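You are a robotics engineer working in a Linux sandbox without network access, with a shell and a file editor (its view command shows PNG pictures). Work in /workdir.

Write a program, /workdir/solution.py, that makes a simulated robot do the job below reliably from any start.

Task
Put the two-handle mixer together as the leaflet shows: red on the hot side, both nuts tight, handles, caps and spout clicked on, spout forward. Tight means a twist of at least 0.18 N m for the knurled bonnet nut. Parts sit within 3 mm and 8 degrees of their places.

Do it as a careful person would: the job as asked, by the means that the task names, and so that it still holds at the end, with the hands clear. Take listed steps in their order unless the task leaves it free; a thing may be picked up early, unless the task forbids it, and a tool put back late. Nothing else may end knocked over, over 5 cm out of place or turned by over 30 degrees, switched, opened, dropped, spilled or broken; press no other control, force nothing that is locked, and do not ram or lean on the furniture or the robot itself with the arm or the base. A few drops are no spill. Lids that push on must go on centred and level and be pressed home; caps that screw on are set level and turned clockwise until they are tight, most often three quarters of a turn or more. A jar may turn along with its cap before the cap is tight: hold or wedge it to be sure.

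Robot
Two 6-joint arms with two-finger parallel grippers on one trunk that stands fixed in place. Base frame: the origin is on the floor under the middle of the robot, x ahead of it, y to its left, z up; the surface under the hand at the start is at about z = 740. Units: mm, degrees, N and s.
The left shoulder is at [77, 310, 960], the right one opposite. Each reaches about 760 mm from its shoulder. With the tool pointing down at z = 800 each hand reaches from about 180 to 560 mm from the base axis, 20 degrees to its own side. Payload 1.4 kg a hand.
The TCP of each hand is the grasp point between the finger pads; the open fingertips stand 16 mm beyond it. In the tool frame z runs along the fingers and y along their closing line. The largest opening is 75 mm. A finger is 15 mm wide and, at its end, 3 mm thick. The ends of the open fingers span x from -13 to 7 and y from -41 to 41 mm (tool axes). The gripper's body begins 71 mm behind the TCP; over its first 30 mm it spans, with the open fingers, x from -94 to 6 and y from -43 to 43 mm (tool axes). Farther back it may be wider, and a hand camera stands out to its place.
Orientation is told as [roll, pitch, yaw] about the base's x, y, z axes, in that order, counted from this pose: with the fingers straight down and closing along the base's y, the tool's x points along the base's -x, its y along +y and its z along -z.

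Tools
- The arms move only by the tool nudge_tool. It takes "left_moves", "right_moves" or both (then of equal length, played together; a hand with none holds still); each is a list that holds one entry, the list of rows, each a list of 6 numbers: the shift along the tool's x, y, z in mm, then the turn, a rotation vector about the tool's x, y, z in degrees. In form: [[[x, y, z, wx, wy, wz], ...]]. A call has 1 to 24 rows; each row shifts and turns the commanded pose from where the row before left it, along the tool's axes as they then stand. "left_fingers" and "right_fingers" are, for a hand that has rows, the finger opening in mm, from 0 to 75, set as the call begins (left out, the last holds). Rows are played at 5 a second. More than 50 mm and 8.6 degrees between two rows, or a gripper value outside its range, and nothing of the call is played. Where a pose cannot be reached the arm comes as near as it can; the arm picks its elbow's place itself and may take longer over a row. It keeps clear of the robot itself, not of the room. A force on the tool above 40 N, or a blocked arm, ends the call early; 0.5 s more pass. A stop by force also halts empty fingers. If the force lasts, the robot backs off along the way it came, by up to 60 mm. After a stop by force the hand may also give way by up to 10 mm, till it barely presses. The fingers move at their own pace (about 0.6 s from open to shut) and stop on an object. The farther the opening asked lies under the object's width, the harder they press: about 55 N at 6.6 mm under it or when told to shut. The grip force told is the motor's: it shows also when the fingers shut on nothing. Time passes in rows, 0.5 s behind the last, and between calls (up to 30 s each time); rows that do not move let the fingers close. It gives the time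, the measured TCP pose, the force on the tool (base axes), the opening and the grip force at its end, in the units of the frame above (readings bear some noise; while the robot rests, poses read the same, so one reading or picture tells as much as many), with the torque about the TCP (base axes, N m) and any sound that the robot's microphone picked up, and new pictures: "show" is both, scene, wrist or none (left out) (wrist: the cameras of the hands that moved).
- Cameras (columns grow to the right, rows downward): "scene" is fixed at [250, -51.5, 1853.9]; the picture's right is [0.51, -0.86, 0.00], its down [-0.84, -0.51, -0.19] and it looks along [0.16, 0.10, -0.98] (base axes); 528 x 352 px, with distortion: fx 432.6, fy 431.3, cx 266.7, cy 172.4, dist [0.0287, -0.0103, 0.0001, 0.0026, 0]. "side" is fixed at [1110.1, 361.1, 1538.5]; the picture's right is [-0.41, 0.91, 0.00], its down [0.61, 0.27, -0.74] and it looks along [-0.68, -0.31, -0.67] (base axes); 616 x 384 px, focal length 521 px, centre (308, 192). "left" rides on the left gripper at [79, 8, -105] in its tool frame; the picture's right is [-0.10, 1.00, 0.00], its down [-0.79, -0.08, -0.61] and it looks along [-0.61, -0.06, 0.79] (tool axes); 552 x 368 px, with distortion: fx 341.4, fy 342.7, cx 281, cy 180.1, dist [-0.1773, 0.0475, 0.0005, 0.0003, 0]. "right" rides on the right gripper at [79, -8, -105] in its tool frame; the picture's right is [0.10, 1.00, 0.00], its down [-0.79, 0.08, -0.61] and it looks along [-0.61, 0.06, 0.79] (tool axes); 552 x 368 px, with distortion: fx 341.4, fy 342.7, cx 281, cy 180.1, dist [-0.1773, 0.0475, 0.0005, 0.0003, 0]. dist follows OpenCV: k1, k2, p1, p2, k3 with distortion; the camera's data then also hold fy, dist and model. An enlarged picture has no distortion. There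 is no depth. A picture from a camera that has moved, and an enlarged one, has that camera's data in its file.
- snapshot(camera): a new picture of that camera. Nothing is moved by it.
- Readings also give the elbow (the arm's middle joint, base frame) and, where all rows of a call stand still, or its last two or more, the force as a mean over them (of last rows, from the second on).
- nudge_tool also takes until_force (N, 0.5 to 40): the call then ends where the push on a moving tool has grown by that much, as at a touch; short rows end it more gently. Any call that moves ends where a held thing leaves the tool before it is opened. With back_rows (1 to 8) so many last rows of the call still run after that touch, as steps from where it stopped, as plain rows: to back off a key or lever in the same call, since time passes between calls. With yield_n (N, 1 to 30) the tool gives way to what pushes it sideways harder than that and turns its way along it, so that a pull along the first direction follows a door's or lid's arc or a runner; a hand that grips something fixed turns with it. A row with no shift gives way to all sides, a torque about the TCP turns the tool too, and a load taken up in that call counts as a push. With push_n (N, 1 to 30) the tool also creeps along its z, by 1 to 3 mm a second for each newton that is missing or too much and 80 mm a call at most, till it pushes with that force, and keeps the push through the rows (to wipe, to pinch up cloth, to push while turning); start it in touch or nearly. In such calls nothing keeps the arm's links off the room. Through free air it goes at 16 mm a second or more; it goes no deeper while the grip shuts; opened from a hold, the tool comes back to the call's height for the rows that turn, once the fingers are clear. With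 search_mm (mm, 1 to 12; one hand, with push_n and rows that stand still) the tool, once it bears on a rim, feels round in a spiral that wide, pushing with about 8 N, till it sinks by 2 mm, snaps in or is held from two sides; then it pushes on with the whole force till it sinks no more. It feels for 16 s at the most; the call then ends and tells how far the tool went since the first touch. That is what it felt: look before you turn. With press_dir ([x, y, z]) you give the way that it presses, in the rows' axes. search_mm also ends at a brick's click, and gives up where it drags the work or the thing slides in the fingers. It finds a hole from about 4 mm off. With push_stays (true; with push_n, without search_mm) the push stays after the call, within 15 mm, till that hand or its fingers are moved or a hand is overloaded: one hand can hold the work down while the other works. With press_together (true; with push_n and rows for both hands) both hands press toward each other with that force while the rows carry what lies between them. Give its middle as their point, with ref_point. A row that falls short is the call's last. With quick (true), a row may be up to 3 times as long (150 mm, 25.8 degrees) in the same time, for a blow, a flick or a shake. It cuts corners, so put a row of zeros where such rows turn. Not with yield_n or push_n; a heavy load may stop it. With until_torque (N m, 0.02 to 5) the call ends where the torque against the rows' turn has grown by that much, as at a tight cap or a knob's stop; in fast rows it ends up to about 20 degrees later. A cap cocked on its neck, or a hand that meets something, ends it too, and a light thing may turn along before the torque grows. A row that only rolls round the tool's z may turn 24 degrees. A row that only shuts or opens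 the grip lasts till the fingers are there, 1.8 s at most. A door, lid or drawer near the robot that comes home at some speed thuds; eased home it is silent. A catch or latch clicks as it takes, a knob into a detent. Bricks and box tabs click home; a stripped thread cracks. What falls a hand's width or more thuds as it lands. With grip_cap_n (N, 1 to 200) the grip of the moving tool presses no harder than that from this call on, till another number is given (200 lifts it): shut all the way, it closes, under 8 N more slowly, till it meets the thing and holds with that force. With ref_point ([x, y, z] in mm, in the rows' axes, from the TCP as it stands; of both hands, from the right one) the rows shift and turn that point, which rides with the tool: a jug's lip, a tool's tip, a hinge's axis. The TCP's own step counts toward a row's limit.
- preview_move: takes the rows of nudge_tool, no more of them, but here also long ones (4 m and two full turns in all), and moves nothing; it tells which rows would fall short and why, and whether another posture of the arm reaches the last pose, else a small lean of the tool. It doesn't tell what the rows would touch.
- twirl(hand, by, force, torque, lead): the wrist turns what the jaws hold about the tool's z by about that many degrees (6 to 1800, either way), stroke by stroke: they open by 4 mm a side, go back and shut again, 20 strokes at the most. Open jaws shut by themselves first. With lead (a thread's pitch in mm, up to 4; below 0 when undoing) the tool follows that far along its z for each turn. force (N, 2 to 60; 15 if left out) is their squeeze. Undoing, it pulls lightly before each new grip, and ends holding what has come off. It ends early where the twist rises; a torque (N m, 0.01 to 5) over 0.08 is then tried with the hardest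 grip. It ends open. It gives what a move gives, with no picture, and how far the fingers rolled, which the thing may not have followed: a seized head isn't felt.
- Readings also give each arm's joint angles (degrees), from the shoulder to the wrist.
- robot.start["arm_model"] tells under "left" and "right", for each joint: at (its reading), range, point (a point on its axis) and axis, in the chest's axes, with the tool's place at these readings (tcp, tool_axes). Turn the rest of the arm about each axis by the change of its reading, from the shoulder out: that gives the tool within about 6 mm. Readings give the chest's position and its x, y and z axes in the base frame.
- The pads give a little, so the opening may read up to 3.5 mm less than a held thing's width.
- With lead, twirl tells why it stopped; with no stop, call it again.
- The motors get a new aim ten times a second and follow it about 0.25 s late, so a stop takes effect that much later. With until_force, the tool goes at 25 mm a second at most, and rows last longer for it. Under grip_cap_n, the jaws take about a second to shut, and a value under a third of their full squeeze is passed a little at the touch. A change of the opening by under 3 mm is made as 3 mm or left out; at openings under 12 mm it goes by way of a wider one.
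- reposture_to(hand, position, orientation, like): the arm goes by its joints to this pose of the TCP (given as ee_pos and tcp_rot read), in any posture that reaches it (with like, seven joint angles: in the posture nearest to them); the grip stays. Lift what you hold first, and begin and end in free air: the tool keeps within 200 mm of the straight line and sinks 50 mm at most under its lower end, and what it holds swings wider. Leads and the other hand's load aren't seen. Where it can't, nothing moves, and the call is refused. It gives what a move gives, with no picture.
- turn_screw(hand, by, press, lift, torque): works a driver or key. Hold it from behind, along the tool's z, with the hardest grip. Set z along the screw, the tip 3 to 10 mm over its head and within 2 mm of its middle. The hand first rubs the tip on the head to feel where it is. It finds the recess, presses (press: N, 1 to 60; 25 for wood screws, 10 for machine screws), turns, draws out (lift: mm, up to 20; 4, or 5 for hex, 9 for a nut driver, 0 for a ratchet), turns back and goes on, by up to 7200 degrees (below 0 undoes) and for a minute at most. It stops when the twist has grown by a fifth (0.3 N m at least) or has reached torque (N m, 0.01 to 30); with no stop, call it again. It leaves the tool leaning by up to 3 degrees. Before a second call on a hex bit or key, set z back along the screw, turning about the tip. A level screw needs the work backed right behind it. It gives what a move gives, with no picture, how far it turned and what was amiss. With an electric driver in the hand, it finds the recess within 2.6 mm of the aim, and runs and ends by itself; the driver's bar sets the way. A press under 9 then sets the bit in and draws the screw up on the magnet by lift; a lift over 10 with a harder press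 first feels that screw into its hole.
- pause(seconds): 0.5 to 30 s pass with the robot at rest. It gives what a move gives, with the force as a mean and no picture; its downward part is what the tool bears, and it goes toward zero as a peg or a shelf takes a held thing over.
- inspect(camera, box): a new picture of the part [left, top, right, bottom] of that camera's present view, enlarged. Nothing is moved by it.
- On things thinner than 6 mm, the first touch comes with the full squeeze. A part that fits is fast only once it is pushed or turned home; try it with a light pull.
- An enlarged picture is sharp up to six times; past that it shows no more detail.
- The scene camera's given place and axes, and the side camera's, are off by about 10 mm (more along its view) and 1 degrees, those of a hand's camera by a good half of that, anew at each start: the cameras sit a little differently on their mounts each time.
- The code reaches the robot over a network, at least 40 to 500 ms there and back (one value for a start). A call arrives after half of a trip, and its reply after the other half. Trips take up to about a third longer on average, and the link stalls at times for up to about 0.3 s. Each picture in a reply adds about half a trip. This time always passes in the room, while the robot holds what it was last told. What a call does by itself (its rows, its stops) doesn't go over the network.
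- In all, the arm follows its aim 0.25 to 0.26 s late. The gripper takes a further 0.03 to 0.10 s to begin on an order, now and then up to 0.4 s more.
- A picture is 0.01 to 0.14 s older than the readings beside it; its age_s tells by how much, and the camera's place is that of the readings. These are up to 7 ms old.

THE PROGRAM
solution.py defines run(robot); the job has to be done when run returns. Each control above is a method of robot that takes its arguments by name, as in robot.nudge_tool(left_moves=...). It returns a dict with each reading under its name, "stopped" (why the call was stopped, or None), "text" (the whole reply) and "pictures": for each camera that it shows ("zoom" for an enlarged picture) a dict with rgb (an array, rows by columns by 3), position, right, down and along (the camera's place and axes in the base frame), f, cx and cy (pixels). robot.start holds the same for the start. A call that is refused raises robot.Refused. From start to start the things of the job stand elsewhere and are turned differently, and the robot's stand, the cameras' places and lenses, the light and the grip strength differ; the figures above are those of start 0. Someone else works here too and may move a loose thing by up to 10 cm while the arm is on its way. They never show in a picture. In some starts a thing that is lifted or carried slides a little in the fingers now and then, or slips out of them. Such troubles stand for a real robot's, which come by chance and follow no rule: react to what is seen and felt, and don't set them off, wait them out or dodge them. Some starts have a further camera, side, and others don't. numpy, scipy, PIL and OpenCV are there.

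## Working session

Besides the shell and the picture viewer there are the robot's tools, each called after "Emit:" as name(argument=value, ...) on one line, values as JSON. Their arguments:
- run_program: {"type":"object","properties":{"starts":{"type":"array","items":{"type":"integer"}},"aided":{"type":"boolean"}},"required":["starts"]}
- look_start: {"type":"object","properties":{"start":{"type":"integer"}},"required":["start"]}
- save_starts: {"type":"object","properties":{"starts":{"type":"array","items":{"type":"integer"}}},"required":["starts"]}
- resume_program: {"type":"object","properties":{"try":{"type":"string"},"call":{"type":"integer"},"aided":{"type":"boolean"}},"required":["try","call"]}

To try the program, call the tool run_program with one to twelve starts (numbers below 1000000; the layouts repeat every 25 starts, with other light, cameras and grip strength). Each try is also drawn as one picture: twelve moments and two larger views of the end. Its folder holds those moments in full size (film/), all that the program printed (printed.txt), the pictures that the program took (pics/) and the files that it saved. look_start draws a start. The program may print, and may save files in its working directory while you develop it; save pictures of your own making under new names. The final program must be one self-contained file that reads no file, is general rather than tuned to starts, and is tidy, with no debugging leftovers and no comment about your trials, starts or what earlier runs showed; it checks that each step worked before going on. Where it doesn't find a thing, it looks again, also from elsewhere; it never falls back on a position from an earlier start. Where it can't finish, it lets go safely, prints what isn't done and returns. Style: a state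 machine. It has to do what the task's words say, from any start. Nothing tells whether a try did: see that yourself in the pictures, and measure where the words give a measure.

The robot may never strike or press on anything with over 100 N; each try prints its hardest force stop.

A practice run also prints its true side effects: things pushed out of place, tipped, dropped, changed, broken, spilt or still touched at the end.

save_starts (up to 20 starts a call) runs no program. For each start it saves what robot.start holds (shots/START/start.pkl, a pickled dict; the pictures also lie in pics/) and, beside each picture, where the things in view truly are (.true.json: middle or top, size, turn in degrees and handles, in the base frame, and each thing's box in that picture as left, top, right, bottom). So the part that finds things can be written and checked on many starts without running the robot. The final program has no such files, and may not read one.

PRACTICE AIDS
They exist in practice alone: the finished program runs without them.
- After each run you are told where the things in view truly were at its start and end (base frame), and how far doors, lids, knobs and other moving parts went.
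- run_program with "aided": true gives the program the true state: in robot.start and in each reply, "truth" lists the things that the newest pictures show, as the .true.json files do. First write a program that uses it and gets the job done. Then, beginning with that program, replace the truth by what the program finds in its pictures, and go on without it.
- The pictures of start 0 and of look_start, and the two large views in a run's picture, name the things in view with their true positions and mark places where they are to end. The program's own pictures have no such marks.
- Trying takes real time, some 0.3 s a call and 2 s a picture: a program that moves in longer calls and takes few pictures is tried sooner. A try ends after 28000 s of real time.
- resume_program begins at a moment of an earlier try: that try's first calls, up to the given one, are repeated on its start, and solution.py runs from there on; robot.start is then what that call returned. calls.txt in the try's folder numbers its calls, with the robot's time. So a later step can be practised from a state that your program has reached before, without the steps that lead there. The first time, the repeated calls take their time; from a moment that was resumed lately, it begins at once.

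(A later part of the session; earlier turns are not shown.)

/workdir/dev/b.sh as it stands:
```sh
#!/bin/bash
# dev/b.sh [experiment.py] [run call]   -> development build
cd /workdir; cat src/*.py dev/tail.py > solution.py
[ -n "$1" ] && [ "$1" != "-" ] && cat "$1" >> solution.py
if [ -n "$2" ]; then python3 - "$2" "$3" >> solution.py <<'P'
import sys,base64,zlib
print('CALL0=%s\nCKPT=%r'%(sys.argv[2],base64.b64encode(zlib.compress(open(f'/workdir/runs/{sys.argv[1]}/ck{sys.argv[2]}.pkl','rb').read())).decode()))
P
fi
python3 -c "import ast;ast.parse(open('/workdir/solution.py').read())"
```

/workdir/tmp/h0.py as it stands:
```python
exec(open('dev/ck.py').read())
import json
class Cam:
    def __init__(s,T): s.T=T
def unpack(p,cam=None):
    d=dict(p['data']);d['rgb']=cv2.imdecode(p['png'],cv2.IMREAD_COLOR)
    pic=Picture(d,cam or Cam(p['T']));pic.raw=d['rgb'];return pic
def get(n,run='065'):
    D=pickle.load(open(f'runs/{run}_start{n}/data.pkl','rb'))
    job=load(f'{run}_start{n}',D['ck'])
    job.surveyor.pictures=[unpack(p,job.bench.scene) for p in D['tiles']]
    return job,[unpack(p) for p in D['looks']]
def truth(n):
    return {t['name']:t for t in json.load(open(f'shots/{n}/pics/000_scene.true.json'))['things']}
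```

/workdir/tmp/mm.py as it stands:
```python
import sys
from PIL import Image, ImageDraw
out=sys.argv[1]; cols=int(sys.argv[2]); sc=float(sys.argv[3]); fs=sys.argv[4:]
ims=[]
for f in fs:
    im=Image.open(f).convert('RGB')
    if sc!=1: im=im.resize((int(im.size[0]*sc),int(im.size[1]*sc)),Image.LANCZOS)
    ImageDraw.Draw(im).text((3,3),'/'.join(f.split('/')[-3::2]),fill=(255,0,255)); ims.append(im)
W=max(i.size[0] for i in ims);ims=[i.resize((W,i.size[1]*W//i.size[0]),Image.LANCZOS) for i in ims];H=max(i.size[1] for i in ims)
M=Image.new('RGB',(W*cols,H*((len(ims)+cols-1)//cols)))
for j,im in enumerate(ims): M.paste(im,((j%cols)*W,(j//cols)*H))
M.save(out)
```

Emit:
run_program(starts=[205,218,335,283,369,342,382,350,383,210,267,379], aided=true)

```text
start 205: the program ran to its end; ended at 7 s after 20 calls; force stops 0; side effects: none; picture: runs/066_start205/film.png
truly, at the start (base frame, mm): faucet body middle [521.0, -7.0, 783.0], turned -95.0 degrees; rubber seat middle [442.0, 161.0, 745.0], turned 7.0 degrees; hot cartridge middle [600.0, 280.0, 775.0], turned -90.0 degrees; cover bell middle [525.0, 340.0, 768.0], turned -90.0 degrees; rubber seat middle [445.0, -330.0, 749.0], turned -90.0 degrees; cold cartridge middle [600.0, -265.0, 775.0], turned -90.0 degrees; cover bell middle [525.0, -210.0, 768.0], turned -90.0 degrees; drain lift rod middle [600.0, 210.0, 794.0], turned -90.0 degrees; knurled bonnet nut middle [450.0, 280.0, 752.0], turned -90.0 degrees; red banded handle middle [508.0, 186.0, 759.0], turned 44.0 degrees; hot index cap middle [342.0, 310.0, 748.0], turned -31.0 degrees; knurled bonnet nut middle [427.0, -252.0, 752.0], turned -9.0 degrees; blue banded handle middle [525.0, -290.0, 759.0], turned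 -90.0 degrees; cold index cap middle [384.0, -128.0, 748.0], turned 22.0 degrees; faucet spout middle [564.0, -335.0, 801.0], turned -90.0 degrees; faucet fittings tray middle [525.0, -270.0, 754.0], turned -90.0 degrees
truly, at the end (base frame, mm): faucet body middle [521.0, -7.0, 783.0], turned -95.0 degrees; rubber seat middle [442.0, 161.0, 745.0], turned 7.0 degrees; hot cartridge middle [600.0, 280.0, 775.0], turned -90.0 degrees; cover bell middle [525.0, 340.0, 768.0], turned -90.0 degrees; rubber seat middle [445.0, -330.0, 749.0], turned -90.0 degrees; cold cartridge middle [600.0, -265.0, 775.0], turned -90.0 degrees; cover bell middle [525.0, -210.0, 768.0], turned -90.0 degrees; drain lift rod middle [600.0, 210.0, 794.0], turned -90.0 degrees; knurled bonnet nut middle [450.0, 280.0, 752.0], turned -90.0 degrees; red banded handle middle [508.0, 186.0, 759.0], turned 44.0 degrees; hot index cap middle [342.0, 310.0, 748.0], turned -31.0 degrees; knurled bonnet nut middle [427.0, -252.0, 752.0], turned -9.0 degrees; blue banded handle middle [525.0, -290.0, 759.0], turned -90.0 degrees; cold index cap middle [384.0, -128.0, 748.0], turned 22.0 degrees; faucet spout middle [564.0, -335.0, 801.0], turned -90.0 degrees; faucet tray middle [525.0, 280.0, 754.0], turned -90.0 degrees

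calls 20 real 26 s cpu 8

start 218: the program ran to its end; ended at 8 s after 20 calls; force stops 0; side effects: none; picture: runs/066_start218/film.png
truly, at the start (base frame, mm): faucet body middle [517.0, 10.0, 783.0], turned -95.0 degrees; rubber seat middle [394.0, 147.0, 745.0], turned -125.0 degrees; hot cartridge middle [613.0, 286.0, 775.0], turned -90.0 degrees; cover bell middle [539.0, 346.0, 768.0], turned -90.0 degrees; rubber seat middle [445.0, -330.0, 749.0], turned -90.0 degrees; cold cartridge middle [600.0, -265.0, 775.0], turned -90.0 degrees; cover bell middle [525.0, -210.0, 768.0], turned -90.0 degrees; drain lift rod middle [613.0, 216.0, 794.0], turned -90.0 degrees; knurled bonnet nut middle [441.0, 274.0, 752.0], turned 127.0 degrees; red banded handle middle [556.0, 199.0, 759.0], turned 116.0 degrees; hot index cap middle [288.0, 326.0, 748.0], turned -94.0 degrees; knurled bonnet nut middle [342.0, -133.0, 748.0], turned 101.0 degrees; blue banded handle middle [525.0, -290.0, 759.0], turned -90.0 degrees; cold index cap middle [425.0, -276.0, 752.0], turned 86.0 degrees; faucet spout middle [564.0, -335.0, 801.0], turned -90.0 degrees; faucet fittings tray middle [525.0, -270.0, 754.0], turned -90.0 degrees
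truly, at the end (base frame, mm): faucet body middle [517.0, 10.0, 783.0], turned -95.0 degrees; rubber seat middle [394.0, 147.0, 745.0], turned -125.0 degrees; hot cartridge middle [613.0, 286.0, 775.0], turned -90.0 degrees; cover bell middle [539.0, 346.0, 768.0], turned -90.0 degrees; rubber seat middle [445.0, -330.0, 749.0], turned -90.0 degrees; cold cartridge middle [600.0, -265.0, 775.0], turned -90.0 degrees; cover bell middle [525.0, -210.0, 768.0], turned -90.0 degrees; drain lift rod middle [613.0, 216.0, 794.0], turned -90.0 degrees; knurled bonnet nut middle [441.0, 274.0, 752.0], turned 127.0 degrees; red banded handle middle [556.0, 199.0, 759.0], turned 116.0 degrees; hot index cap middle [288.0, 326.0, 748.0], turned -94.0 degrees; knurled bonnet nut middle [342.0, -133.0, 748.0], turned 101.0 degrees; blue banded handle middle [525.0, -290.0, 759.0], turned -90.0 degrees; cold index cap middle [425.0, -276.0, 752.0], turned 86.0 degrees; faucet spout middle [564.0, -335.0, 801.0], turned -90.0 degrees; faucet tray middle [538.0, 286.0, 754.0], turned -90.0 degrees

calls 20 real 25 s cpu 7

start 335: the program ran to its end; ended at 9 s after 20 calls; force stops 0; side effects: none; picture: runs/066_start335/film.png
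truly, at the start (base frame, mm): faucet body middle [527.0, 17.0, 783.0], turned -102.0 degrees; rubber seat middle [385.0, 189.0, 745.0], turned -92.0 degrees; hot cartridge middle [606.0, 278.0, 775.0], turned -91.0 degrees; cover bell middle [532.0, 339.0, 768.0], turned -91.0 degrees; rubber seat middle [445.0, -332.0, 749.0], turned -87.0 degrees; cold cartridge middle [597.0, -260.0, 775.0], turned -87.0 degrees; cover bell middle [519.0, -208.0, 768.0], turned -87.0 degrees; drain lift rod middle [605.0, 208.0, 794.0], turned -91.0 degrees; knurled bonnet nut middle [378.0, 283.0, 748.0], turned -65.0 degrees; red banded handle middle [530.0, 259.0, 759.0], turned -91.0 degrees; hot index cap middle [374.0, 426.0, 748.0], turned 28.0 degrees; knurled bonnet nut middle [466.0, -248.0, 752.0], turned 4.0 degrees; blue banded handle middle [523.0, -288.0, 759.0], turned -87.0 degrees; cold index cap middle [423.0, -191.0, 752.0], turned 7.0 degrees; faucet spout middle [564.0, -331.0, 801.0], turned -87.0 degrees; faucet tray middle [531.0, 279.0, 754.0], turned -91.0 degrees
truly, at the end (base frame, mm): faucet body middle [527.0, 17.0, 783.0], turned -102.0 degrees; rubber seat middle [385.0, 189.0, 745.0], turned -92.0 degrees; hot cartridge middle [606.0, 278.0, 775.0], turned -91.0 degrees; cover bell middle [532.0, 339.0, 768.0], turned -91.0 degrees; rubber seat middle [445.0, -332.0, 749.0], turned -87.0 degrees; cold cartridge middle [597.0, -260.0, 775.0], turned -87.0 degrees; cover bell middle [519.0, -208.0, 768.0], turned -87.0 degrees; drain lift rod middle [605.0, 208.0, 794.0], turned -91.0 degrees; knurled bonnet nut middle [378.0, 283.0, 748.0], turned -65.0 degrees; red banded handle middle [530.0, 259.0, 759.0], turned -91.0 degrees; hot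 index cap middle [374.0, 426.0, 748.0], turned 28.0 degrees; knurled bonnet nut middle [466.0, -248.0, 752.0], turned 4.0 degrees; blue banded handle middle [523.0, -288.0, 759.0], turned -87.0 degrees; cold index cap middle [423.0, -191.0, 752.0], turned 7.0 degrees; faucet spout middle [564.0, -331.0, 801.0], turned -87.0 degrees; faucet fittings tray middle [522.0, -268.0, 754.0], turned -87.0 degrees

calls 20 real 33 s cpu 8

start 283: the program ran to its end; ended at 6 s after 19 calls; force stops 0; side effects: none; picture: runs/066_start283/film.png
truly, at the start (base frame, mm): faucet body middle [532.0, 11.0, 783.0], turned -82.0 degrees; rubber seat middle [375.0, 165.0, 745.0], turned 30.0 degrees; hot cartridge middle [618.0, 285.0, 775.0], turned -93.0 degrees; cover bell middle [546.0, 349.0, 768.0], turned -93.0 degrees; rubber seat middle [445.0, -330.0, 749.0], turned -90.0 degrees; cold cartridge middle [600.0, -265.0, 775.0], turned -90.0 degrees; cover bell middle [525.0, -210.0, 768.0], turned -90.0 degrees; drain lift rod middle [613.0, 215.0, 794.0], turned -93.0 degrees; knurled bonnet nut middle [453.0, 277.0, 752.0], turned 80.0 degrees; red banded handle middle [546.0, 200.0, 759.0], turned -170.0 degrees; hot index cap middle [453.0, 378.0, 752.0], turned 22.0 degrees; knurled bonnet nut middle [383.0, -297.0, 748.0], turned -100.0 degrees; blue banded handle middle [525.0, -290.0, 759.0], turned -90.0 degrees; cold index cap middle [464.0, -235.0, 752.0], turned 40.0 degrees; faucet spout middle [564.0, -335.0, 801.0], turned -90.0 degrees; faucet fittings tray middle [525.0, -270.0, 754.0], turned -90.0 degrees
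truly, at the end (base frame, mm): faucet body middle [532.0, 11.0, 783.0], turned -82.0 degrees; rubber seat middle [375.0, 165.0, 745.0], turned 30.0 degrees; hot cartridge middle [618.0, 285.0, 775.0], turned -93.0 degrees; cover bell middle [546.0, 349.0, 768.0], turned -93.0 degrees; rubber seat middle [445.0, -330.0, 749.0], turned -90.0 degrees; cold cartridge middle [600.0, -265.0, 775.0], turned -90.0 degrees; cover bell middle [525.0, -210.0, 768.0], turned -90.0 degrees; drain lift rod middle [613.0, 215.0, 794.0], turned -93.0 degrees; knurled bonnet nut middle [453.0, 277.0, 752.0], turned 80.0 degrees; red banded handle middle [546.0, 200.0, 759.0], turned -170.0 degrees; hot index cap middle [453.0, 378.0, 752.0], turned 22.0 degrees; knurled bonnet nut middle [383.0, -297.0, 748.0], turned -100.0 degrees; blue banded handle middle [525.0, -290.0, 759.0], turned -90.0 degrees; cold index cap middle [464.0, -235.0, 752.0], turned 40.0 degrees; faucet spout middle [564.0, -335.0, 801.0], turned -90.0 degrees; faucet fittings tray middle [525.0, -270.0, 754.0], turned -90.0 degrees

calls 19 real 27 s cpu 8

start 369: the program ran to its end; ended at 9 s after 20 calls; force stops 0; side effects: none; picture: runs/066_start369/film.png
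truly, at the start (base frame, mm): faucet body middle [529.0, -125.0, 783.0], turned -151.0 degrees; rubber seat middle [434.0, 142.0, 749.0], turned 104.0 degrees; hot cartridge middle [600.0, 180.0, 775.0], turned -90.0 degrees; cover bell middle [525.0, 240.0, 768.0], turned -90.0 degrees; rubber seat middle [446.0, -427.0, 749.0], turned -90.0 degrees; cold cartridge middle [602.0, -363.0, 775.0], turned -90.0 degrees; cover bell middle [527.0, -307.0, 768.0], turned -90.0 degrees; drain lift rod middle [600.0, 110.0, 794.0], turned -90.0 degrees; knurled bonnet nut middle [377.0, 92.0, 748.0], turned -147.0 degrees; red banded handle middle [525.0, 160.0, 759.0], turned -90.0 degrees; hot index cap middle [362.0, 327.0, 748.0], turned -22.0 degrees; knurled bonnet nut middle [430.0, -288.0, 752.0], turned 164.0 degrees; blue banded handle middle [526.0, -387.0, 759.0], turned -90.0 degrees; cold index cap middle [383.0, -366.0, 748.0], turned 106.0 degrees; faucet spout middle [565.0, -433.0, 801.0], turned -90.0 degrees; faucet fittings tray middle [527.0, -367.0, 754.0], turned -91.0 degrees
truly, at the end (base frame, mm): faucet body middle [529.0, -125.0, 783.0], turned -151.0 degrees; rubber seat middle [434.0, 142.0, 749.0], turned 104.0 degrees; hot cartridge middle [600.0, 180.0, 775.0], turned -90.0 degrees; cover bell middle [525.0, 240.0, 768.0], turned -90.0 degrees; rubber seat middle [446.0, -427.0, 749.0], turned -90.0 degrees; cold cartridge middle [602.0, -363.0, 775.0], turned -90.0 degrees; cover bell middle [527.0, -307.0, 768.0], turned -90.0 degrees; drain lift rod middle [600.0, 110.0, 794.0], turned -90.0 degrees; knurled bonnet nut middle [377.0, 92.0, 748.0], turned -147.0 degrees; red banded handle middle [525.0, 160.0, 759.0], turned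 -90.0 degrees; hot index cap middle [362.0, 327.0, 748.0], turned -22.0 degrees; knurled bonnet nut middle [430.0, -288.0, 752.0], turned 164.0 degrees; blue banded handle middle [526.0, -387.0, 759.0], turned -90.0 degrees; cold index cap middle [383.0, -366.0, 748.0], turned 106.0 degrees; faucet spout middle [565.0, -433.0, 801.0], turned -90.0 degrees; faucet fittings tray middle [527.0, -367.0, 754.0], turned -91.0 degrees

calls 20 real 27 s cpu 8

start 342: the program ran to its end; ended at 11 s after 19 calls; force stops 0; side effects: none; picture: runs/066_start342/film.png
truly, at the start (base frame, mm): faucet body middle [500.0, 67.0, 783.0], turned -85.0 degrees; rubber seat middle [382.0, 187.0, 745.0], turned 121.0 degrees; hot cartridge middle [604.0, 335.0, 775.0], turned -93.0 degrees; cover bell middle [533.0, 399.0, 768.0], turned -93.0 degrees; rubber seat middle [445.0, -280.0, 749.0], turned -90.0 degrees; cold cartridge middle [600.0, -215.0, 775.0], turned -90.0 degrees; cover bell middle [525.0, -160.0, 768.0], turned -90.0 degrees; drain lift rod middle [600.0, 265.0, 794.0], turned -93.0 degrees; knurled bonnet nut middle [444.0, 316.0, 752.0], turned 3.0 degrees; red banded handle middle [526.0, 254.0, 759.0], turned -77.0 degrees; hot index cap middle [261.0, 344.0, 748.0], turned 106.0 degrees; knurled bonnet nut middle [380.0, -183.0, 748.0], turned 176.0 degrees; blue banded handle middle [525.0, -240.0, 759.0], turned -90.0 degrees; cold index cap middle [424.0, -125.0, 752.0], turned -31.0 degrees; faucet spout middle [564.0, -285.0, 801.0], turned -90.0 degrees; faucet fittings tray middle [525.0, -220.0, 754.0], turned -90.0 degrees
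truly, at the end (base frame, mm): faucet body middle [500.0, 67.0, 783.0], turned -85.0 degrees; rubber seat middle [382.0, 187.0, 745.0], turned 121.0 degrees; hot cartridge middle [604.0, 335.0, 775.0], turned -93.0 degrees; cover bell middle [533.0, 399.0, 768.0], turned -93.0 degrees; rubber seat middle [445.0, -280.0, 749.0], turned -90.0 degrees; cold cartridge middle [600.0, -215.0, 775.0], turned -90.0 degrees; cover bell middle [525.0, -160.0, 768.0], turned -90.0 degrees; drain lift rod middle [600.0, 265.0, 794.0], turned -93.0 degrees; knurled bonnet nut middle [444.0, 316.0, 752.0], turned 3.0 degrees; red banded handle middle [526.0, 254.0, 759.0], turned -77.0 degrees; hot index cap middle [261.0, 344.0, 748.0], turned 106.0 degrees; knurled bonnet nut middle [380.0, -183.0, 748.0], turned 176.0 degrees; blue banded handle middle [525.0, -240.0, 759.0], turned -90.0 degrees; cold index cap middle [424.0, -125.0, 752.0], turned -31.0 degrees; faucet spout middle [564.0, -285.0, 801.0], turned -90.0 degrees; faucet fittings tray middle [525.0, -220.0, 754.0], turned -90.0 degrees

calls 19 real 27 s cpu 8

start 382: the program ran to its end; ended at 8 s after 21 calls; force stops 0; side effects: none; picture: runs/066_start382/film.png
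truly, at the start (base frame, mm): faucet body middle [519.0, -95.0, 783.0], turned 18.0 degrees; rubber seat middle [425.0, 136.0, 749.0], turned 63.0 degrees; hot cartridge middle [600.0, 180.0, 775.0], turned -90.0 degrees; cover bell middle [525.0, 240.0, 768.0], turned -90.0 degrees; rubber seat middle [445.0, -430.0, 749.0], turned -90.0 degrees; cold cartridge middle [600.0, -365.0, 775.0], turned -90.0 degrees; cover bell middle [525.0, -310.0, 768.0], turned -90.0 degrees; drain lift rod middle [600.0, 110.0, 794.0], turned -90.0 degrees; knurled bonnet nut middle [382.0, 61.0, 748.0], turned 120.0 degrees; red banded handle middle [531.0, 92.0, 759.0], turned -70.0 degrees; hot index cap middle [330.0, 312.0, 748.0], turned 46.0 degrees; knurled bonnet nut middle [450.0, -370.0, 752.0], turned -90.0 degrees; blue banded handle middle [525.0, -390.0, 759.0], turned -90.0 degrees; cold index cap middle [384.0, -348.0, 748.0], turned -13.0 degrees; faucet spout middle [564.0, -435.0, 801.0], turned -90.0 degrees; faucet fittings tray middle [525.0, -370.0, 754.0], turned -90.0 degrees
truly, at the end (base frame, mm): faucet body middle [519.0, -95.0, 783.0], turned 18.0 degrees; rubber seat middle [425.0, 136.0, 749.0], turned 63.0 degrees; hot cartridge middle [600.0, 180.0, 775.0], turned -90.0 degrees; cover bell middle [525.0, 240.0, 768.0], turned -90.0 degrees; rubber seat middle [445.0, -430.0, 749.0], turned -90.0 degrees; cold cartridge middle [600.0, -365.0, 775.0], turned -90.0 degrees; cover bell middle [525.0, -310.0, 768.0], turned -90.0 degrees; drain lift rod middle [600.0, 110.0, 794.0], turned -90.0 degrees; knurled bonnet nut middle [382.0, 61.0, 748.0], turned 120.0 degrees; red banded handle middle [531.0, 92.0, 759.0], turned -70.0 degrees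; hot index cap middle [330.0, 312.0, 748.0], turned 46.0 degrees; knurled bonnet nut middle [450.0, -370.0, 752.0], turned -90.0 degrees; blue banded handle middle [525.0, -390.0, 759.0], turned -90.0 degrees; cold index cap middle [384.0, -348.0, 748.0], turned -13.0 degrees; faucet spout middle [564.0, -435.0, 801.0], turned -90.0 degrees; faucet fittings tray middle [525.0, -370.0, 754.0], turned -90.0 degrees

calls 21 real 25 s cpu 8

start 350: the program ran to its end; ended at 6 s after 20 calls; force stops 0; side effects: none; picture: runs/066_start350/film.png
truly, at the start (base frame, mm): faucet body middle [537.0, -52.0, 783.0], turned -128.0 degrees; rubber seat middle [442.0, 146.0, 749.0], turned -10.0 degrees; hot cartridge middle [600.0, 230.0, 775.0], turned -90.0 degrees; cover bell middle [525.0, 290.0, 768.0], turned -90.0 degrees; rubber seat middle [445.0, -380.0, 749.0], turned -90.0 degrees; cold cartridge middle [600.0, -315.0, 775.0], turned -90.0 degrees; cover bell middle [525.0, -260.0, 768.0], turned -90.0 degrees; drain lift rod middle [600.0, 160.0, 794.0], turned -90.0 degrees; knurled bonnet nut middle [441.0, 205.0, 752.0], turned 18.0 degrees; red banded handle middle [529.0, 220.0, 759.0], turned 28.0 degrees; hot index cap middle [459.0, 366.0, 748.0], turned 37.0 degrees; knurled bonnet nut middle [383.0, -313.0, 748.0], turned 151.0 degrees; blue banded handle middle [525.0, -340.0, 759.0], turned -90.0 degrees; cold index cap middle [465.0, -280.0, 752.0], turned 140.0 degrees; faucet spout middle [564.0, -385.0, 801.0], turned -90.0 degrees; faucet fittings tray middle [525.0, -320.0, 754.0], turned -90.0 degrees
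truly, at the end (base frame, mm): faucet body middle [537.0, -52.0, 783.0], turned -128.0 degrees; rubber seat middle [442.0, 146.0, 749.0], turned -10.0 degrees; hot cartridge middle [600.0, 230.0, 775.0], turned -90.0 degrees; cover bell middle [525.0, 290.0, 768.0], turned -90.0 degrees; rubber seat middle [445.0, -380.0, 749.0], turned -90.0 degrees; cold cartridge middle [600.0, -315.0, 775.0], turned -90.0 degrees; cover bell middle [525.0, -260.0, 768.0], turned -90.0 degrees; drain lift rod middle [600.0, 160.0, 794.0], turned -90.0 degrees; knurled bonnet nut middle [441.0, 205.0, 752.0], turned 18.0 degrees; red banded handle middle [529.0, 220.0, 759.0], turned 28.0 degrees; hot index cap middle [459.0, 366.0, 748.0], turned 37.0 degrees; knurled bonnet nut middle [383.0, -313.0, 748.0], turned 151.0 degrees; blue banded handle middle [525.0, -340.0, 759.0], turned -90.0 degrees; cold index cap middle [465.0, -280.0, 752.0], turned 140.0 degrees; faucet spout middle [564.0, -385.0, 801.0], turned -90.0 degrees; faucet fittings tray middle [525.0, -320.0, 754.0], turned -90.0 degrees

calls 20 real 32 s cpu 8

start 383: the program ran to its end; ended at 13 s after 20 calls; force stops 0; side effects: none; picture: runs/066_start383/film.png
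truly, at the start (base frame, mm): faucet body middle [532.0, 11.0, 783.0], turned -82.0 degrees; rubber seat middle [375.0, 165.0, 745.0], turned 30.0 degrees; hot cartridge middle [618.0, 285.0, 775.0], turned -93.0 degrees; cover bell middle [546.0, 349.0, 768.0], turned -93.0 degrees; rubber seat middle [445.0, -330.0, 749.0], turned -90.0 degrees; cold cartridge middle [600.0, -265.0, 775.0], turned -90.0 degrees; cover bell middle [525.0, -210.0, 768.0], turned -90.0 degrees; drain lift rod middle [613.0, 215.0, 794.0], turned -93.0 degrees; knurled bonnet nut middle [453.0, 277.0, 752.0], turned 80.0 degrees; red banded handle middle [546.0, 200.0, 759.0], turned -170.0 degrees; hot index cap middle [453.0, 378.0, 752.0], turned 22.0 degrees; knurled bonnet nut middle [383.0, -297.0, 748.0], turned -100.0 degrees; blue banded handle middle [525.0, -290.0, 759.0], turned -90.0 degrees; cold index cap middle [464.0, -235.0, 752.0], turned 40.0 degrees; faucet spout middle [564.0, -335.0, 801.0], turned -90.0 degrees; faucet fittings tray middle [525.0, -270.0, 754.0], turned -90.0 degrees
truly, at the end (base frame, mm): faucet body middle [532.0, 11.0, 783.0], turned -82.0 degrees; rubber seat middle [375.0, 165.0, 745.0], turned 30.0 degrees; hot cartridge middle [618.0, 285.0, 775.0], turned -93.0 degrees; cover bell middle [546.0, 349.0, 768.0], turned -93.0 degrees; rubber seat middle [445.0, -330.0, 749.0], turned -90.0 degrees; cold cartridge middle [600.0, -265.0, 775.0], turned -90.0 degrees; cover bell middle [525.0, -210.0, 768.0], turned -90.0 degrees; drain lift rod middle [613.0, 215.0, 794.0], turned -93.0 degrees; knurled bonnet nut middle [453.0, 277.0, 752.0], turned 80.0 degrees; red banded handle middle [546.0, 200.0, 759.0], turned -170.0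 degrees; hot index cap middle [453.0, 378.0, 752.0], turned 22.0 degrees; knurled bonnet nut middle [383.0, -297.0, 748.0], turned -100.0 degrees; blue banded handle middle [525.0, -290.0, 759.0], turned -90.0 degrees; cold index cap middle [464.0, -235.0, 752.0], turned 40.0 degrees; faucet spout middle [564.0, -335.0, 801.0], turned -90.0 degrees; faucet fittings tray middle [525.0, -270.0, 754.0], turned -90.0 degrees

calls 20 real 35 s cpu 7

start 210: the program ran to its end; ended at 6 s after 20 calls; force stops 0; side effects: none; picture: runs/066_start210/film.png
truly, at the start (base frame, mm): faucet body middle [527.0, 17.0, 783.0], turned -102.0 degrees; rubber seat middle [385.0, 189.0, 745.0], turned -92.0 degrees; hot cartridge middle [606.0, 278.0, 775.0], turned -91.0 degrees; cover bell middle [532.0, 339.0, 768.0], turned -91.0 degrees; rubber seat middle [445.0, -332.0, 749.0], turned -87.0 degrees; cold cartridge middle [597.0, -260.0, 775.0], turned -87.0 degrees; cover bell middle [519.0, -208.0, 768.0], turned -87.0 degrees; drain lift rod middle [605.0, 208.0, 794.0], turned -91.0 degrees; knurled bonnet nut middle [378.0, 283.0, 748.0], turned -65.0 degrees; red banded handle middle [530.0, 259.0, 759.0], turned -91.0 degrees; hot index cap middle [374.0, 426.0, 748.0], turned 28.0 degrees; knurled bonnet nut middle [466.0, -248.0, 752.0], turned 4.0 degrees; blue banded handle middle [523.0, -288.0, 759.0], turned -87.0 degrees; cold index cap middle [423.0, -191.0, 752.0], turned 7.0 degrees; faucet spout middle [564.0, -331.0, 801.0], turned -87.0 degrees; faucet tray middle [531.0, 279.0, 754.0], turned -91.0 degrees
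truly, at the end (base frame, mm): faucet body middle [527.0, 17.0, 783.0], turned -102.0 degrees; rubber seat middle [385.0, 189.0, 745.0], turned -92.0 degrees; hot cartridge middle [606.0, 278.0, 775.0], turned -91.0 degrees; cover bell middle [532.0, 339.0, 768.0], turned -91.0 degrees; rubber seat middle [445.0, -332.0, 749.0], turned -87.0 degrees; cold cartridge middle [597.0, -260.0, 775.0], turned -87.0 degrees; cover bell middle [519.0, -208.0, 768.0], turned -87.0 degrees; drain lift rod middle [605.0, 208.0, 794.0], turned -91.0 degrees; knurled bonnet nut middle [378.0, 283.0, 748.0], turned -65.0 degrees; red banded handle middle [530.0, 259.0, 759.0], turned -91.0 degrees; hot index cap middle [374.0, 426.0, 748.0], turned 28.0 degrees; knurled bonnet nut middle [466.0, -248.0, 752.0], turned 4.0 degrees; blue banded handle middle [523.0, -288.0, 759.0], turned -87.0 degrees; cold index cap middle [423.0, -191.0, 752.0], turned 7.0 degrees; faucet spout middle [564.0, -331.0, 801.0], turned -87.0 degrees; faucet fittings tray middle [522.0, -268.0, 754.0], turned -87.0 degrees

calls 20 real 20 s cpu 7

start 267: the program ran to its end; ended at 6 s after 20 calls; force stops 0; side effects: none; picture: runs/066_start267/film.png
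truly, at the start (base frame, mm): faucet body middle [500.0, 67.0, 783.0], turned -85.0 degrees; rubber seat middle [382.0, 187.0, 745.0], turned 121.0 degrees; hot cartridge middle [604.0, 335.0, 775.0], turned -93.0 degrees; cover bell middle [533.0, 399.0, 768.0], turned -93.0 degrees; rubber seat middle [445.0, -280.0, 749.0], turned -90.0 degrees; cold cartridge middle [600.0, -215.0, 775.0], turned -90.0 degrees; cover bell middle [525.0, -160.0, 768.0], turned -90.0 degrees; drain lift rod middle [600.0, 265.0, 794.0], turned -93.0 degrees; knurled bonnet nut middle [444.0, 315.0, 752.0], turned 3.0 degrees; red banded handle middle [526.0, 254.0, 759.0], turned -77.0 degrees; hot index cap middle [261.0, 343.0, 748.0], turned 106.0 degrees; knurled bonnet nut middle [380.0, -183.0, 748.0], turned 176.0 degrees; blue banded handle middle [525.0, -240.0, 759.0], turned -90.0 degrees; cold index cap middle [424.0, -125.0, 752.0], turned -31.0 degrees; faucet spout middle [564.0, -285.0, 801.0], turned -90.0 degrees; faucet tray middle [529.0, 339.0, 754.0], turned -93.0 degrees
truly, at the end (base frame, mm): faucet body middle [500.0, 67.0, 783.0], turned -85.0 degrees; rubber seat middle [382.0, 187.0, 745.0], turned 121.0 degrees; hot cartridge middle [604.0, 335.0, 775.0], turned -93.0 degrees; cover bell middle [533.0, 399.0, 768.0], turned -93.0 degrees; rubber seat middle [445.0, -280.0, 749.0], turned -90.0 degrees; cold cartridge middle [600.0, -215.0, 775.0], turned -90.0 degrees; cover bell middle [525.0, -160.0, 768.0], turned -90.0 degrees; drain lift rod middle [600.0, 265.0, 794.0], turned -93.0 degrees; knurled bonnet nut middle [444.0, 315.0, 752.0], turned 3.0 degrees; red banded handle middle [526.0, 254.0, 759.0], turned -77.0 degrees; hot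 index cap middle [261.0, 343.0, 748.0], turned 106.0 degrees; knurled bonnet nut middle [380.0, -183.0, 748.0], turned 176.0 degrees; blue banded handle middle [525.0, -240.0, 759.0], turned -90.0 degrees; cold index cap middle [424.0, -125.0, 752.0], turned -31.0 degrees; faucet spout middle [564.0, -285.0, 801.0], turned -90.0 degrees; faucet tray middle [529.0, 339.0, 754.0], turned -93.0 degrees

calls 20 real 23 s cpu 7

start 379: the program ran to its end; ended at 19 s after 21 calls; force stops 0; side effects: none; picture: runs/066_start379/film.png
truly, at the start (base frame, mm): faucet body middle [508.0, -144.0, 783.0], turned 15.0 degrees; rubber seat middle [505.0, 190.0, 749.0], turned 108.0 degrees; hot cartridge middle [600.0, 180.0, 775.0], turned -90.0 degrees; cover bell middle [525.0, 240.0, 768.0], turned -90.0 degrees; rubber seat middle [445.0, -430.0, 749.0], turned -90.0 degrees; cold cartridge middle [600.0, -365.0, 775.0], turned -90.0 degrees; cover bell middle [525.0, -310.0, 768.0], turned -90.0 degrees; drain lift rod middle [600.0, 110.0, 794.0], turned -90.0 degrees; knurled bonnet nut middle [289.0, 105.0, 748.0], turned -28.0 degrees; red banded handle middle [498.0, 118.0, 759.0], turned 121.0 degrees; hot index cap middle [336.0, 259.0, 748.0], turned 42.0 degrees; knurled bonnet nut middle [444.0, -336.0, 752.0], turned -78.0 degrees; blue banded handle middle [525.0, -390.0, 759.0], turned -90.0 degrees; cold index cap middle [381.0, -325.0, 748.0], turned -26.0 degrees; faucet spout middle [564.0, -435.0, 801.0], turned -90.0 degrees; faucet fittings tray middle [525.0, -370.0, 754.0], turned -90.0 degrees
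truly, at the end (base frame, mm): faucet body middle [508.0, -144.0, 783.0], turned 15.0 degrees; rubber seat middle [505.0, 190.0, 749.0], turned 108.0 degrees; hot cartridge middle [600.0, 180.0, 775.0], turned -90.0 degrees; cover bell middle [525.0, 240.0, 768.0], turned -90.0 degrees; rubber seat middle [445.0, -430.0, 749.0], turned -90.0 degrees; cold cartridge middle [600.0, -365.0, 775.0], turned -90.0 degrees; cover bell middle [525.0, -310.0, 768.0], turned -90.0 degrees; drain lift rod middle [600.0, 110.0, 794.0], turned -90.0 degrees; knurled bonnet nut middle [289.0, 105.0, 748.0], turned -28.0 degrees; red banded handle middle [498.0, 118.0, 759.0], turned 121.0 degrees; hot index cap middle [336.0, 259.0, 748.0], turned 42.0 degrees; knurled bonnet nut middle [444.0, -336.0, 752.0], turned -78.0 degrees; blue banded handle middle [525.0, -390.0, 759.0], turned -90.0 degrees; cold index cap middle [381.0, -325.0, 748.0], turned -26.0 degrees; faucet spout middle [564.0, -435.0, 801.0], turned -90.0 degrees; faucet fittings tray middle [525.0, -370.0, 754.0], turned -90.0 degrees

calls 21 real 29 s cpu 7
```

```bash
cd /workdir && sed -i 's/^        miss=\[t/        tr=["%s %s %.1f"%(c,(b.things[c].T[:2,3]+off).round(),bearing(b.things[c].T[:3,0])) for c in SOCKETS if c in b.things];out.append(str(tr))\n        miss=[t/' tmp/h3.py; python3 tmp/h3.py 066_{205,218,335,283,369,342} > tmp/o1.txt & python3 tmp/h3.py 066_{382,350,383,210,267,379} > tmp/o2.txt; wait; cat tmp/o1.txt tmp/o2.txt; rm -rf runs/066_*/pics; python3 tmp/mm.py tmp/a.png 3 0.45 runs/066_start{205,218,267,379,382,342}/p0*.jpg
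```

```text
205 0  bell 0.72, bell 0.70, cold cap 0.81 r-0.68, hot cap 0.74 r0.64, cold cartridge 0.64 r-0.35, hot cartridge 0.58 r0.25, cold handle 0.69 r-0.69, hot handle 0.68 r0.79, nut 0.76, nut 0.74, seat 0.83, seat 0.78, ['green [526. 280.] -90.0', 'teal [ 524. -268.] -90.3'] 4.7s
218 0  bell 0.75, bell 0.72, cold cap 0.77 r-0.55, hot cap 0.76 r0.67, cold cartridge 0.61 r-0.34, hot cartridge 0.61 r0.40, hot handle 0.71 r0.78, cold handle 0.71 r-0.60, nut 0.72, nut 0.69, seat 0.84, seat 0.79, ['green [540. 286.] -90.9', 'teal [ 521. -268.] -90.5'] 4.4s
335 0  bell 0.72, bell 0.70, hot cap 0.78 r0.66, cold cap 0.58 r-0.22, cold cartridge 0.56 r-0.37, hot cartridge 0.51 r0.24, hot handle 0.69 r0.82, cold handle 0.63 r-0.25, nut 0.68, nut 0.64, seat 0.85, seat 0.79, ['green [531. 279.] -91.0', 'teal [ 521. -267.] -87.4'] 3.6s
283 0  bell 0.74, bell 0.71, hot cap 0.84 r0.60, cold cap 0.69 r-0.56, cold cartridge 0.67 r-0.30, hot cartridge 0.56 r0.35, hot handle 0.70 r0.79, cold handle 0.69 r-0.58, nut 0.77, nut 0.73, seat 0.88, seat 0.86, ['green [544. 288.] -93.9', 'teal [ 521. -269.] -90.6'] 4.9s
369 0  bell 0.73, bell 0.71, cold cap 0.80 r-0.34, hot cap 0.75 r0.63, cold cartridge 0.63 r-0.30, hot cartridge 0.54 r0.22, hot handle 0.71 r0.81, cold handle 0.65 r-0.39, nut 0.73, nut 0.73, seat 0.84, seat 0.81, ['green [522. 180.] -89.6', 'teal [ 527. -367.] -90.0'] 5.3s
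342 0  bell 0.75, bell 0.74, hot cap 0.84 r0.66, cold cap 0.61 r-0.23, cold cartridge 0.58 r-0.36, hot cartridge 0.54 r0.18, hot handle 0.70 r0.83, cold handle 0.63 r-0.18, nut 0.75, nut 0.67, seat 0.89, seat 0.83, ['green [531. 339.] -93.9', 'teal [ 521. -220.] -90.6'] 4.6s
382 0  bell 0.74, bell 0.72, cold cap 0.81 r-0.39, hot cap 0.80 r0.65, cold cartridge 0.55 r-0.42, hot cartridge 0.55 r0.24, cold handle 0.73 r-0.39, hot handle 0.69 r0.78, nut 0.81, nut 0.75, seat 0.86, seat 0.75, ['green [521. 180.] -89.4', 'teal [ 528. -369.] -89.3'] 3.8s
350 0  bell 0.77, bell 0.69, cold cap 0.72 r-0.68, hot cap 0.70 r0.46, cold cartridge 0.69 r-0.34, hot cartridge 0.57 r0.38, hot handle 0.76 r0.55, cold handle 0.71 r-0.77, nut 0.74, nut 0.71, seat 0.86, seat 0.80, ['green [527. 228.] -90.0', 'teal [ 523. -319.] -90.4'] 4.0s
383 0  bell 0.80, bell 0.74, hot cap 0.80 r0.62, cold cap 0.68 r-0.56, hot cartridge 0.66 r0.09, cold cartridge 0.61 r-0.31, hot handle 0.76 r0.77, cold handle 0.68 r-0.51, nut 0.76, nut 0.73, seat 0.85, seat 0.78, ['green [540. 290.] -92.9', 'teal [ 527. -268.] -89.7'] 3.7s
210 0  bell 0.77, bell 0.72, hot cap 0.71 r0.71, cold cap 0.66 r-0.62, cold cartridge 0.66 r-0.24, hot cartridge 0.58 r0.14, cold handle 0.70 r-0.56, hot handle 0.70 r0.83, nut 0.72, nut 0.72, seat 0.80, seat 0.75, ['green [528. 279.] -90.3', 'teal [ 525. -267.] -86.7'] 3.5s
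267 0  bell 0.72, bell 0.71, hot cap 0.75 r0.69, cold cap 0.64 r-0.62, cold cartridge 0.63 r-0.31, hot cartridge 0.51 r0.36, hot handle 0.70 r0.83, cold handle 0.68 r-0.62, nut 0.74, nut 0.73, seat 0.82, seat 0.82, ['green [526. 339.] -93.0', 'teal [ 526. -219.] -89.6'] 3.6s
379 0  bell 0.78, bell 0.61, cold cap 0.88 r-0.63, hot cap 0.71 r0.69, cold cartridge 0.68 r-0.15, hot cartridge 0.61 r0.28, cold handle 0.76 r-0.51, hot handle 0.71 r0.82, nut 0.81, nut 0.78, seat 0.82, seat 0.68, ['green [522. 183.] -89.5', 'teal [ 526. -368.] -90.0'] 3.5s
```

```bash
cd /workdir && rm -rf tmp/src_067 && cp -r src tmp/src_067 && timeout 560 python3 tmp/m2.py 24 2>&1 | tail -3; dev/b.sh
```

```text
  grip rod left 0 25 87 35.6 True tilt 0
The mixer is put together.
117.24106764793396 2087
```

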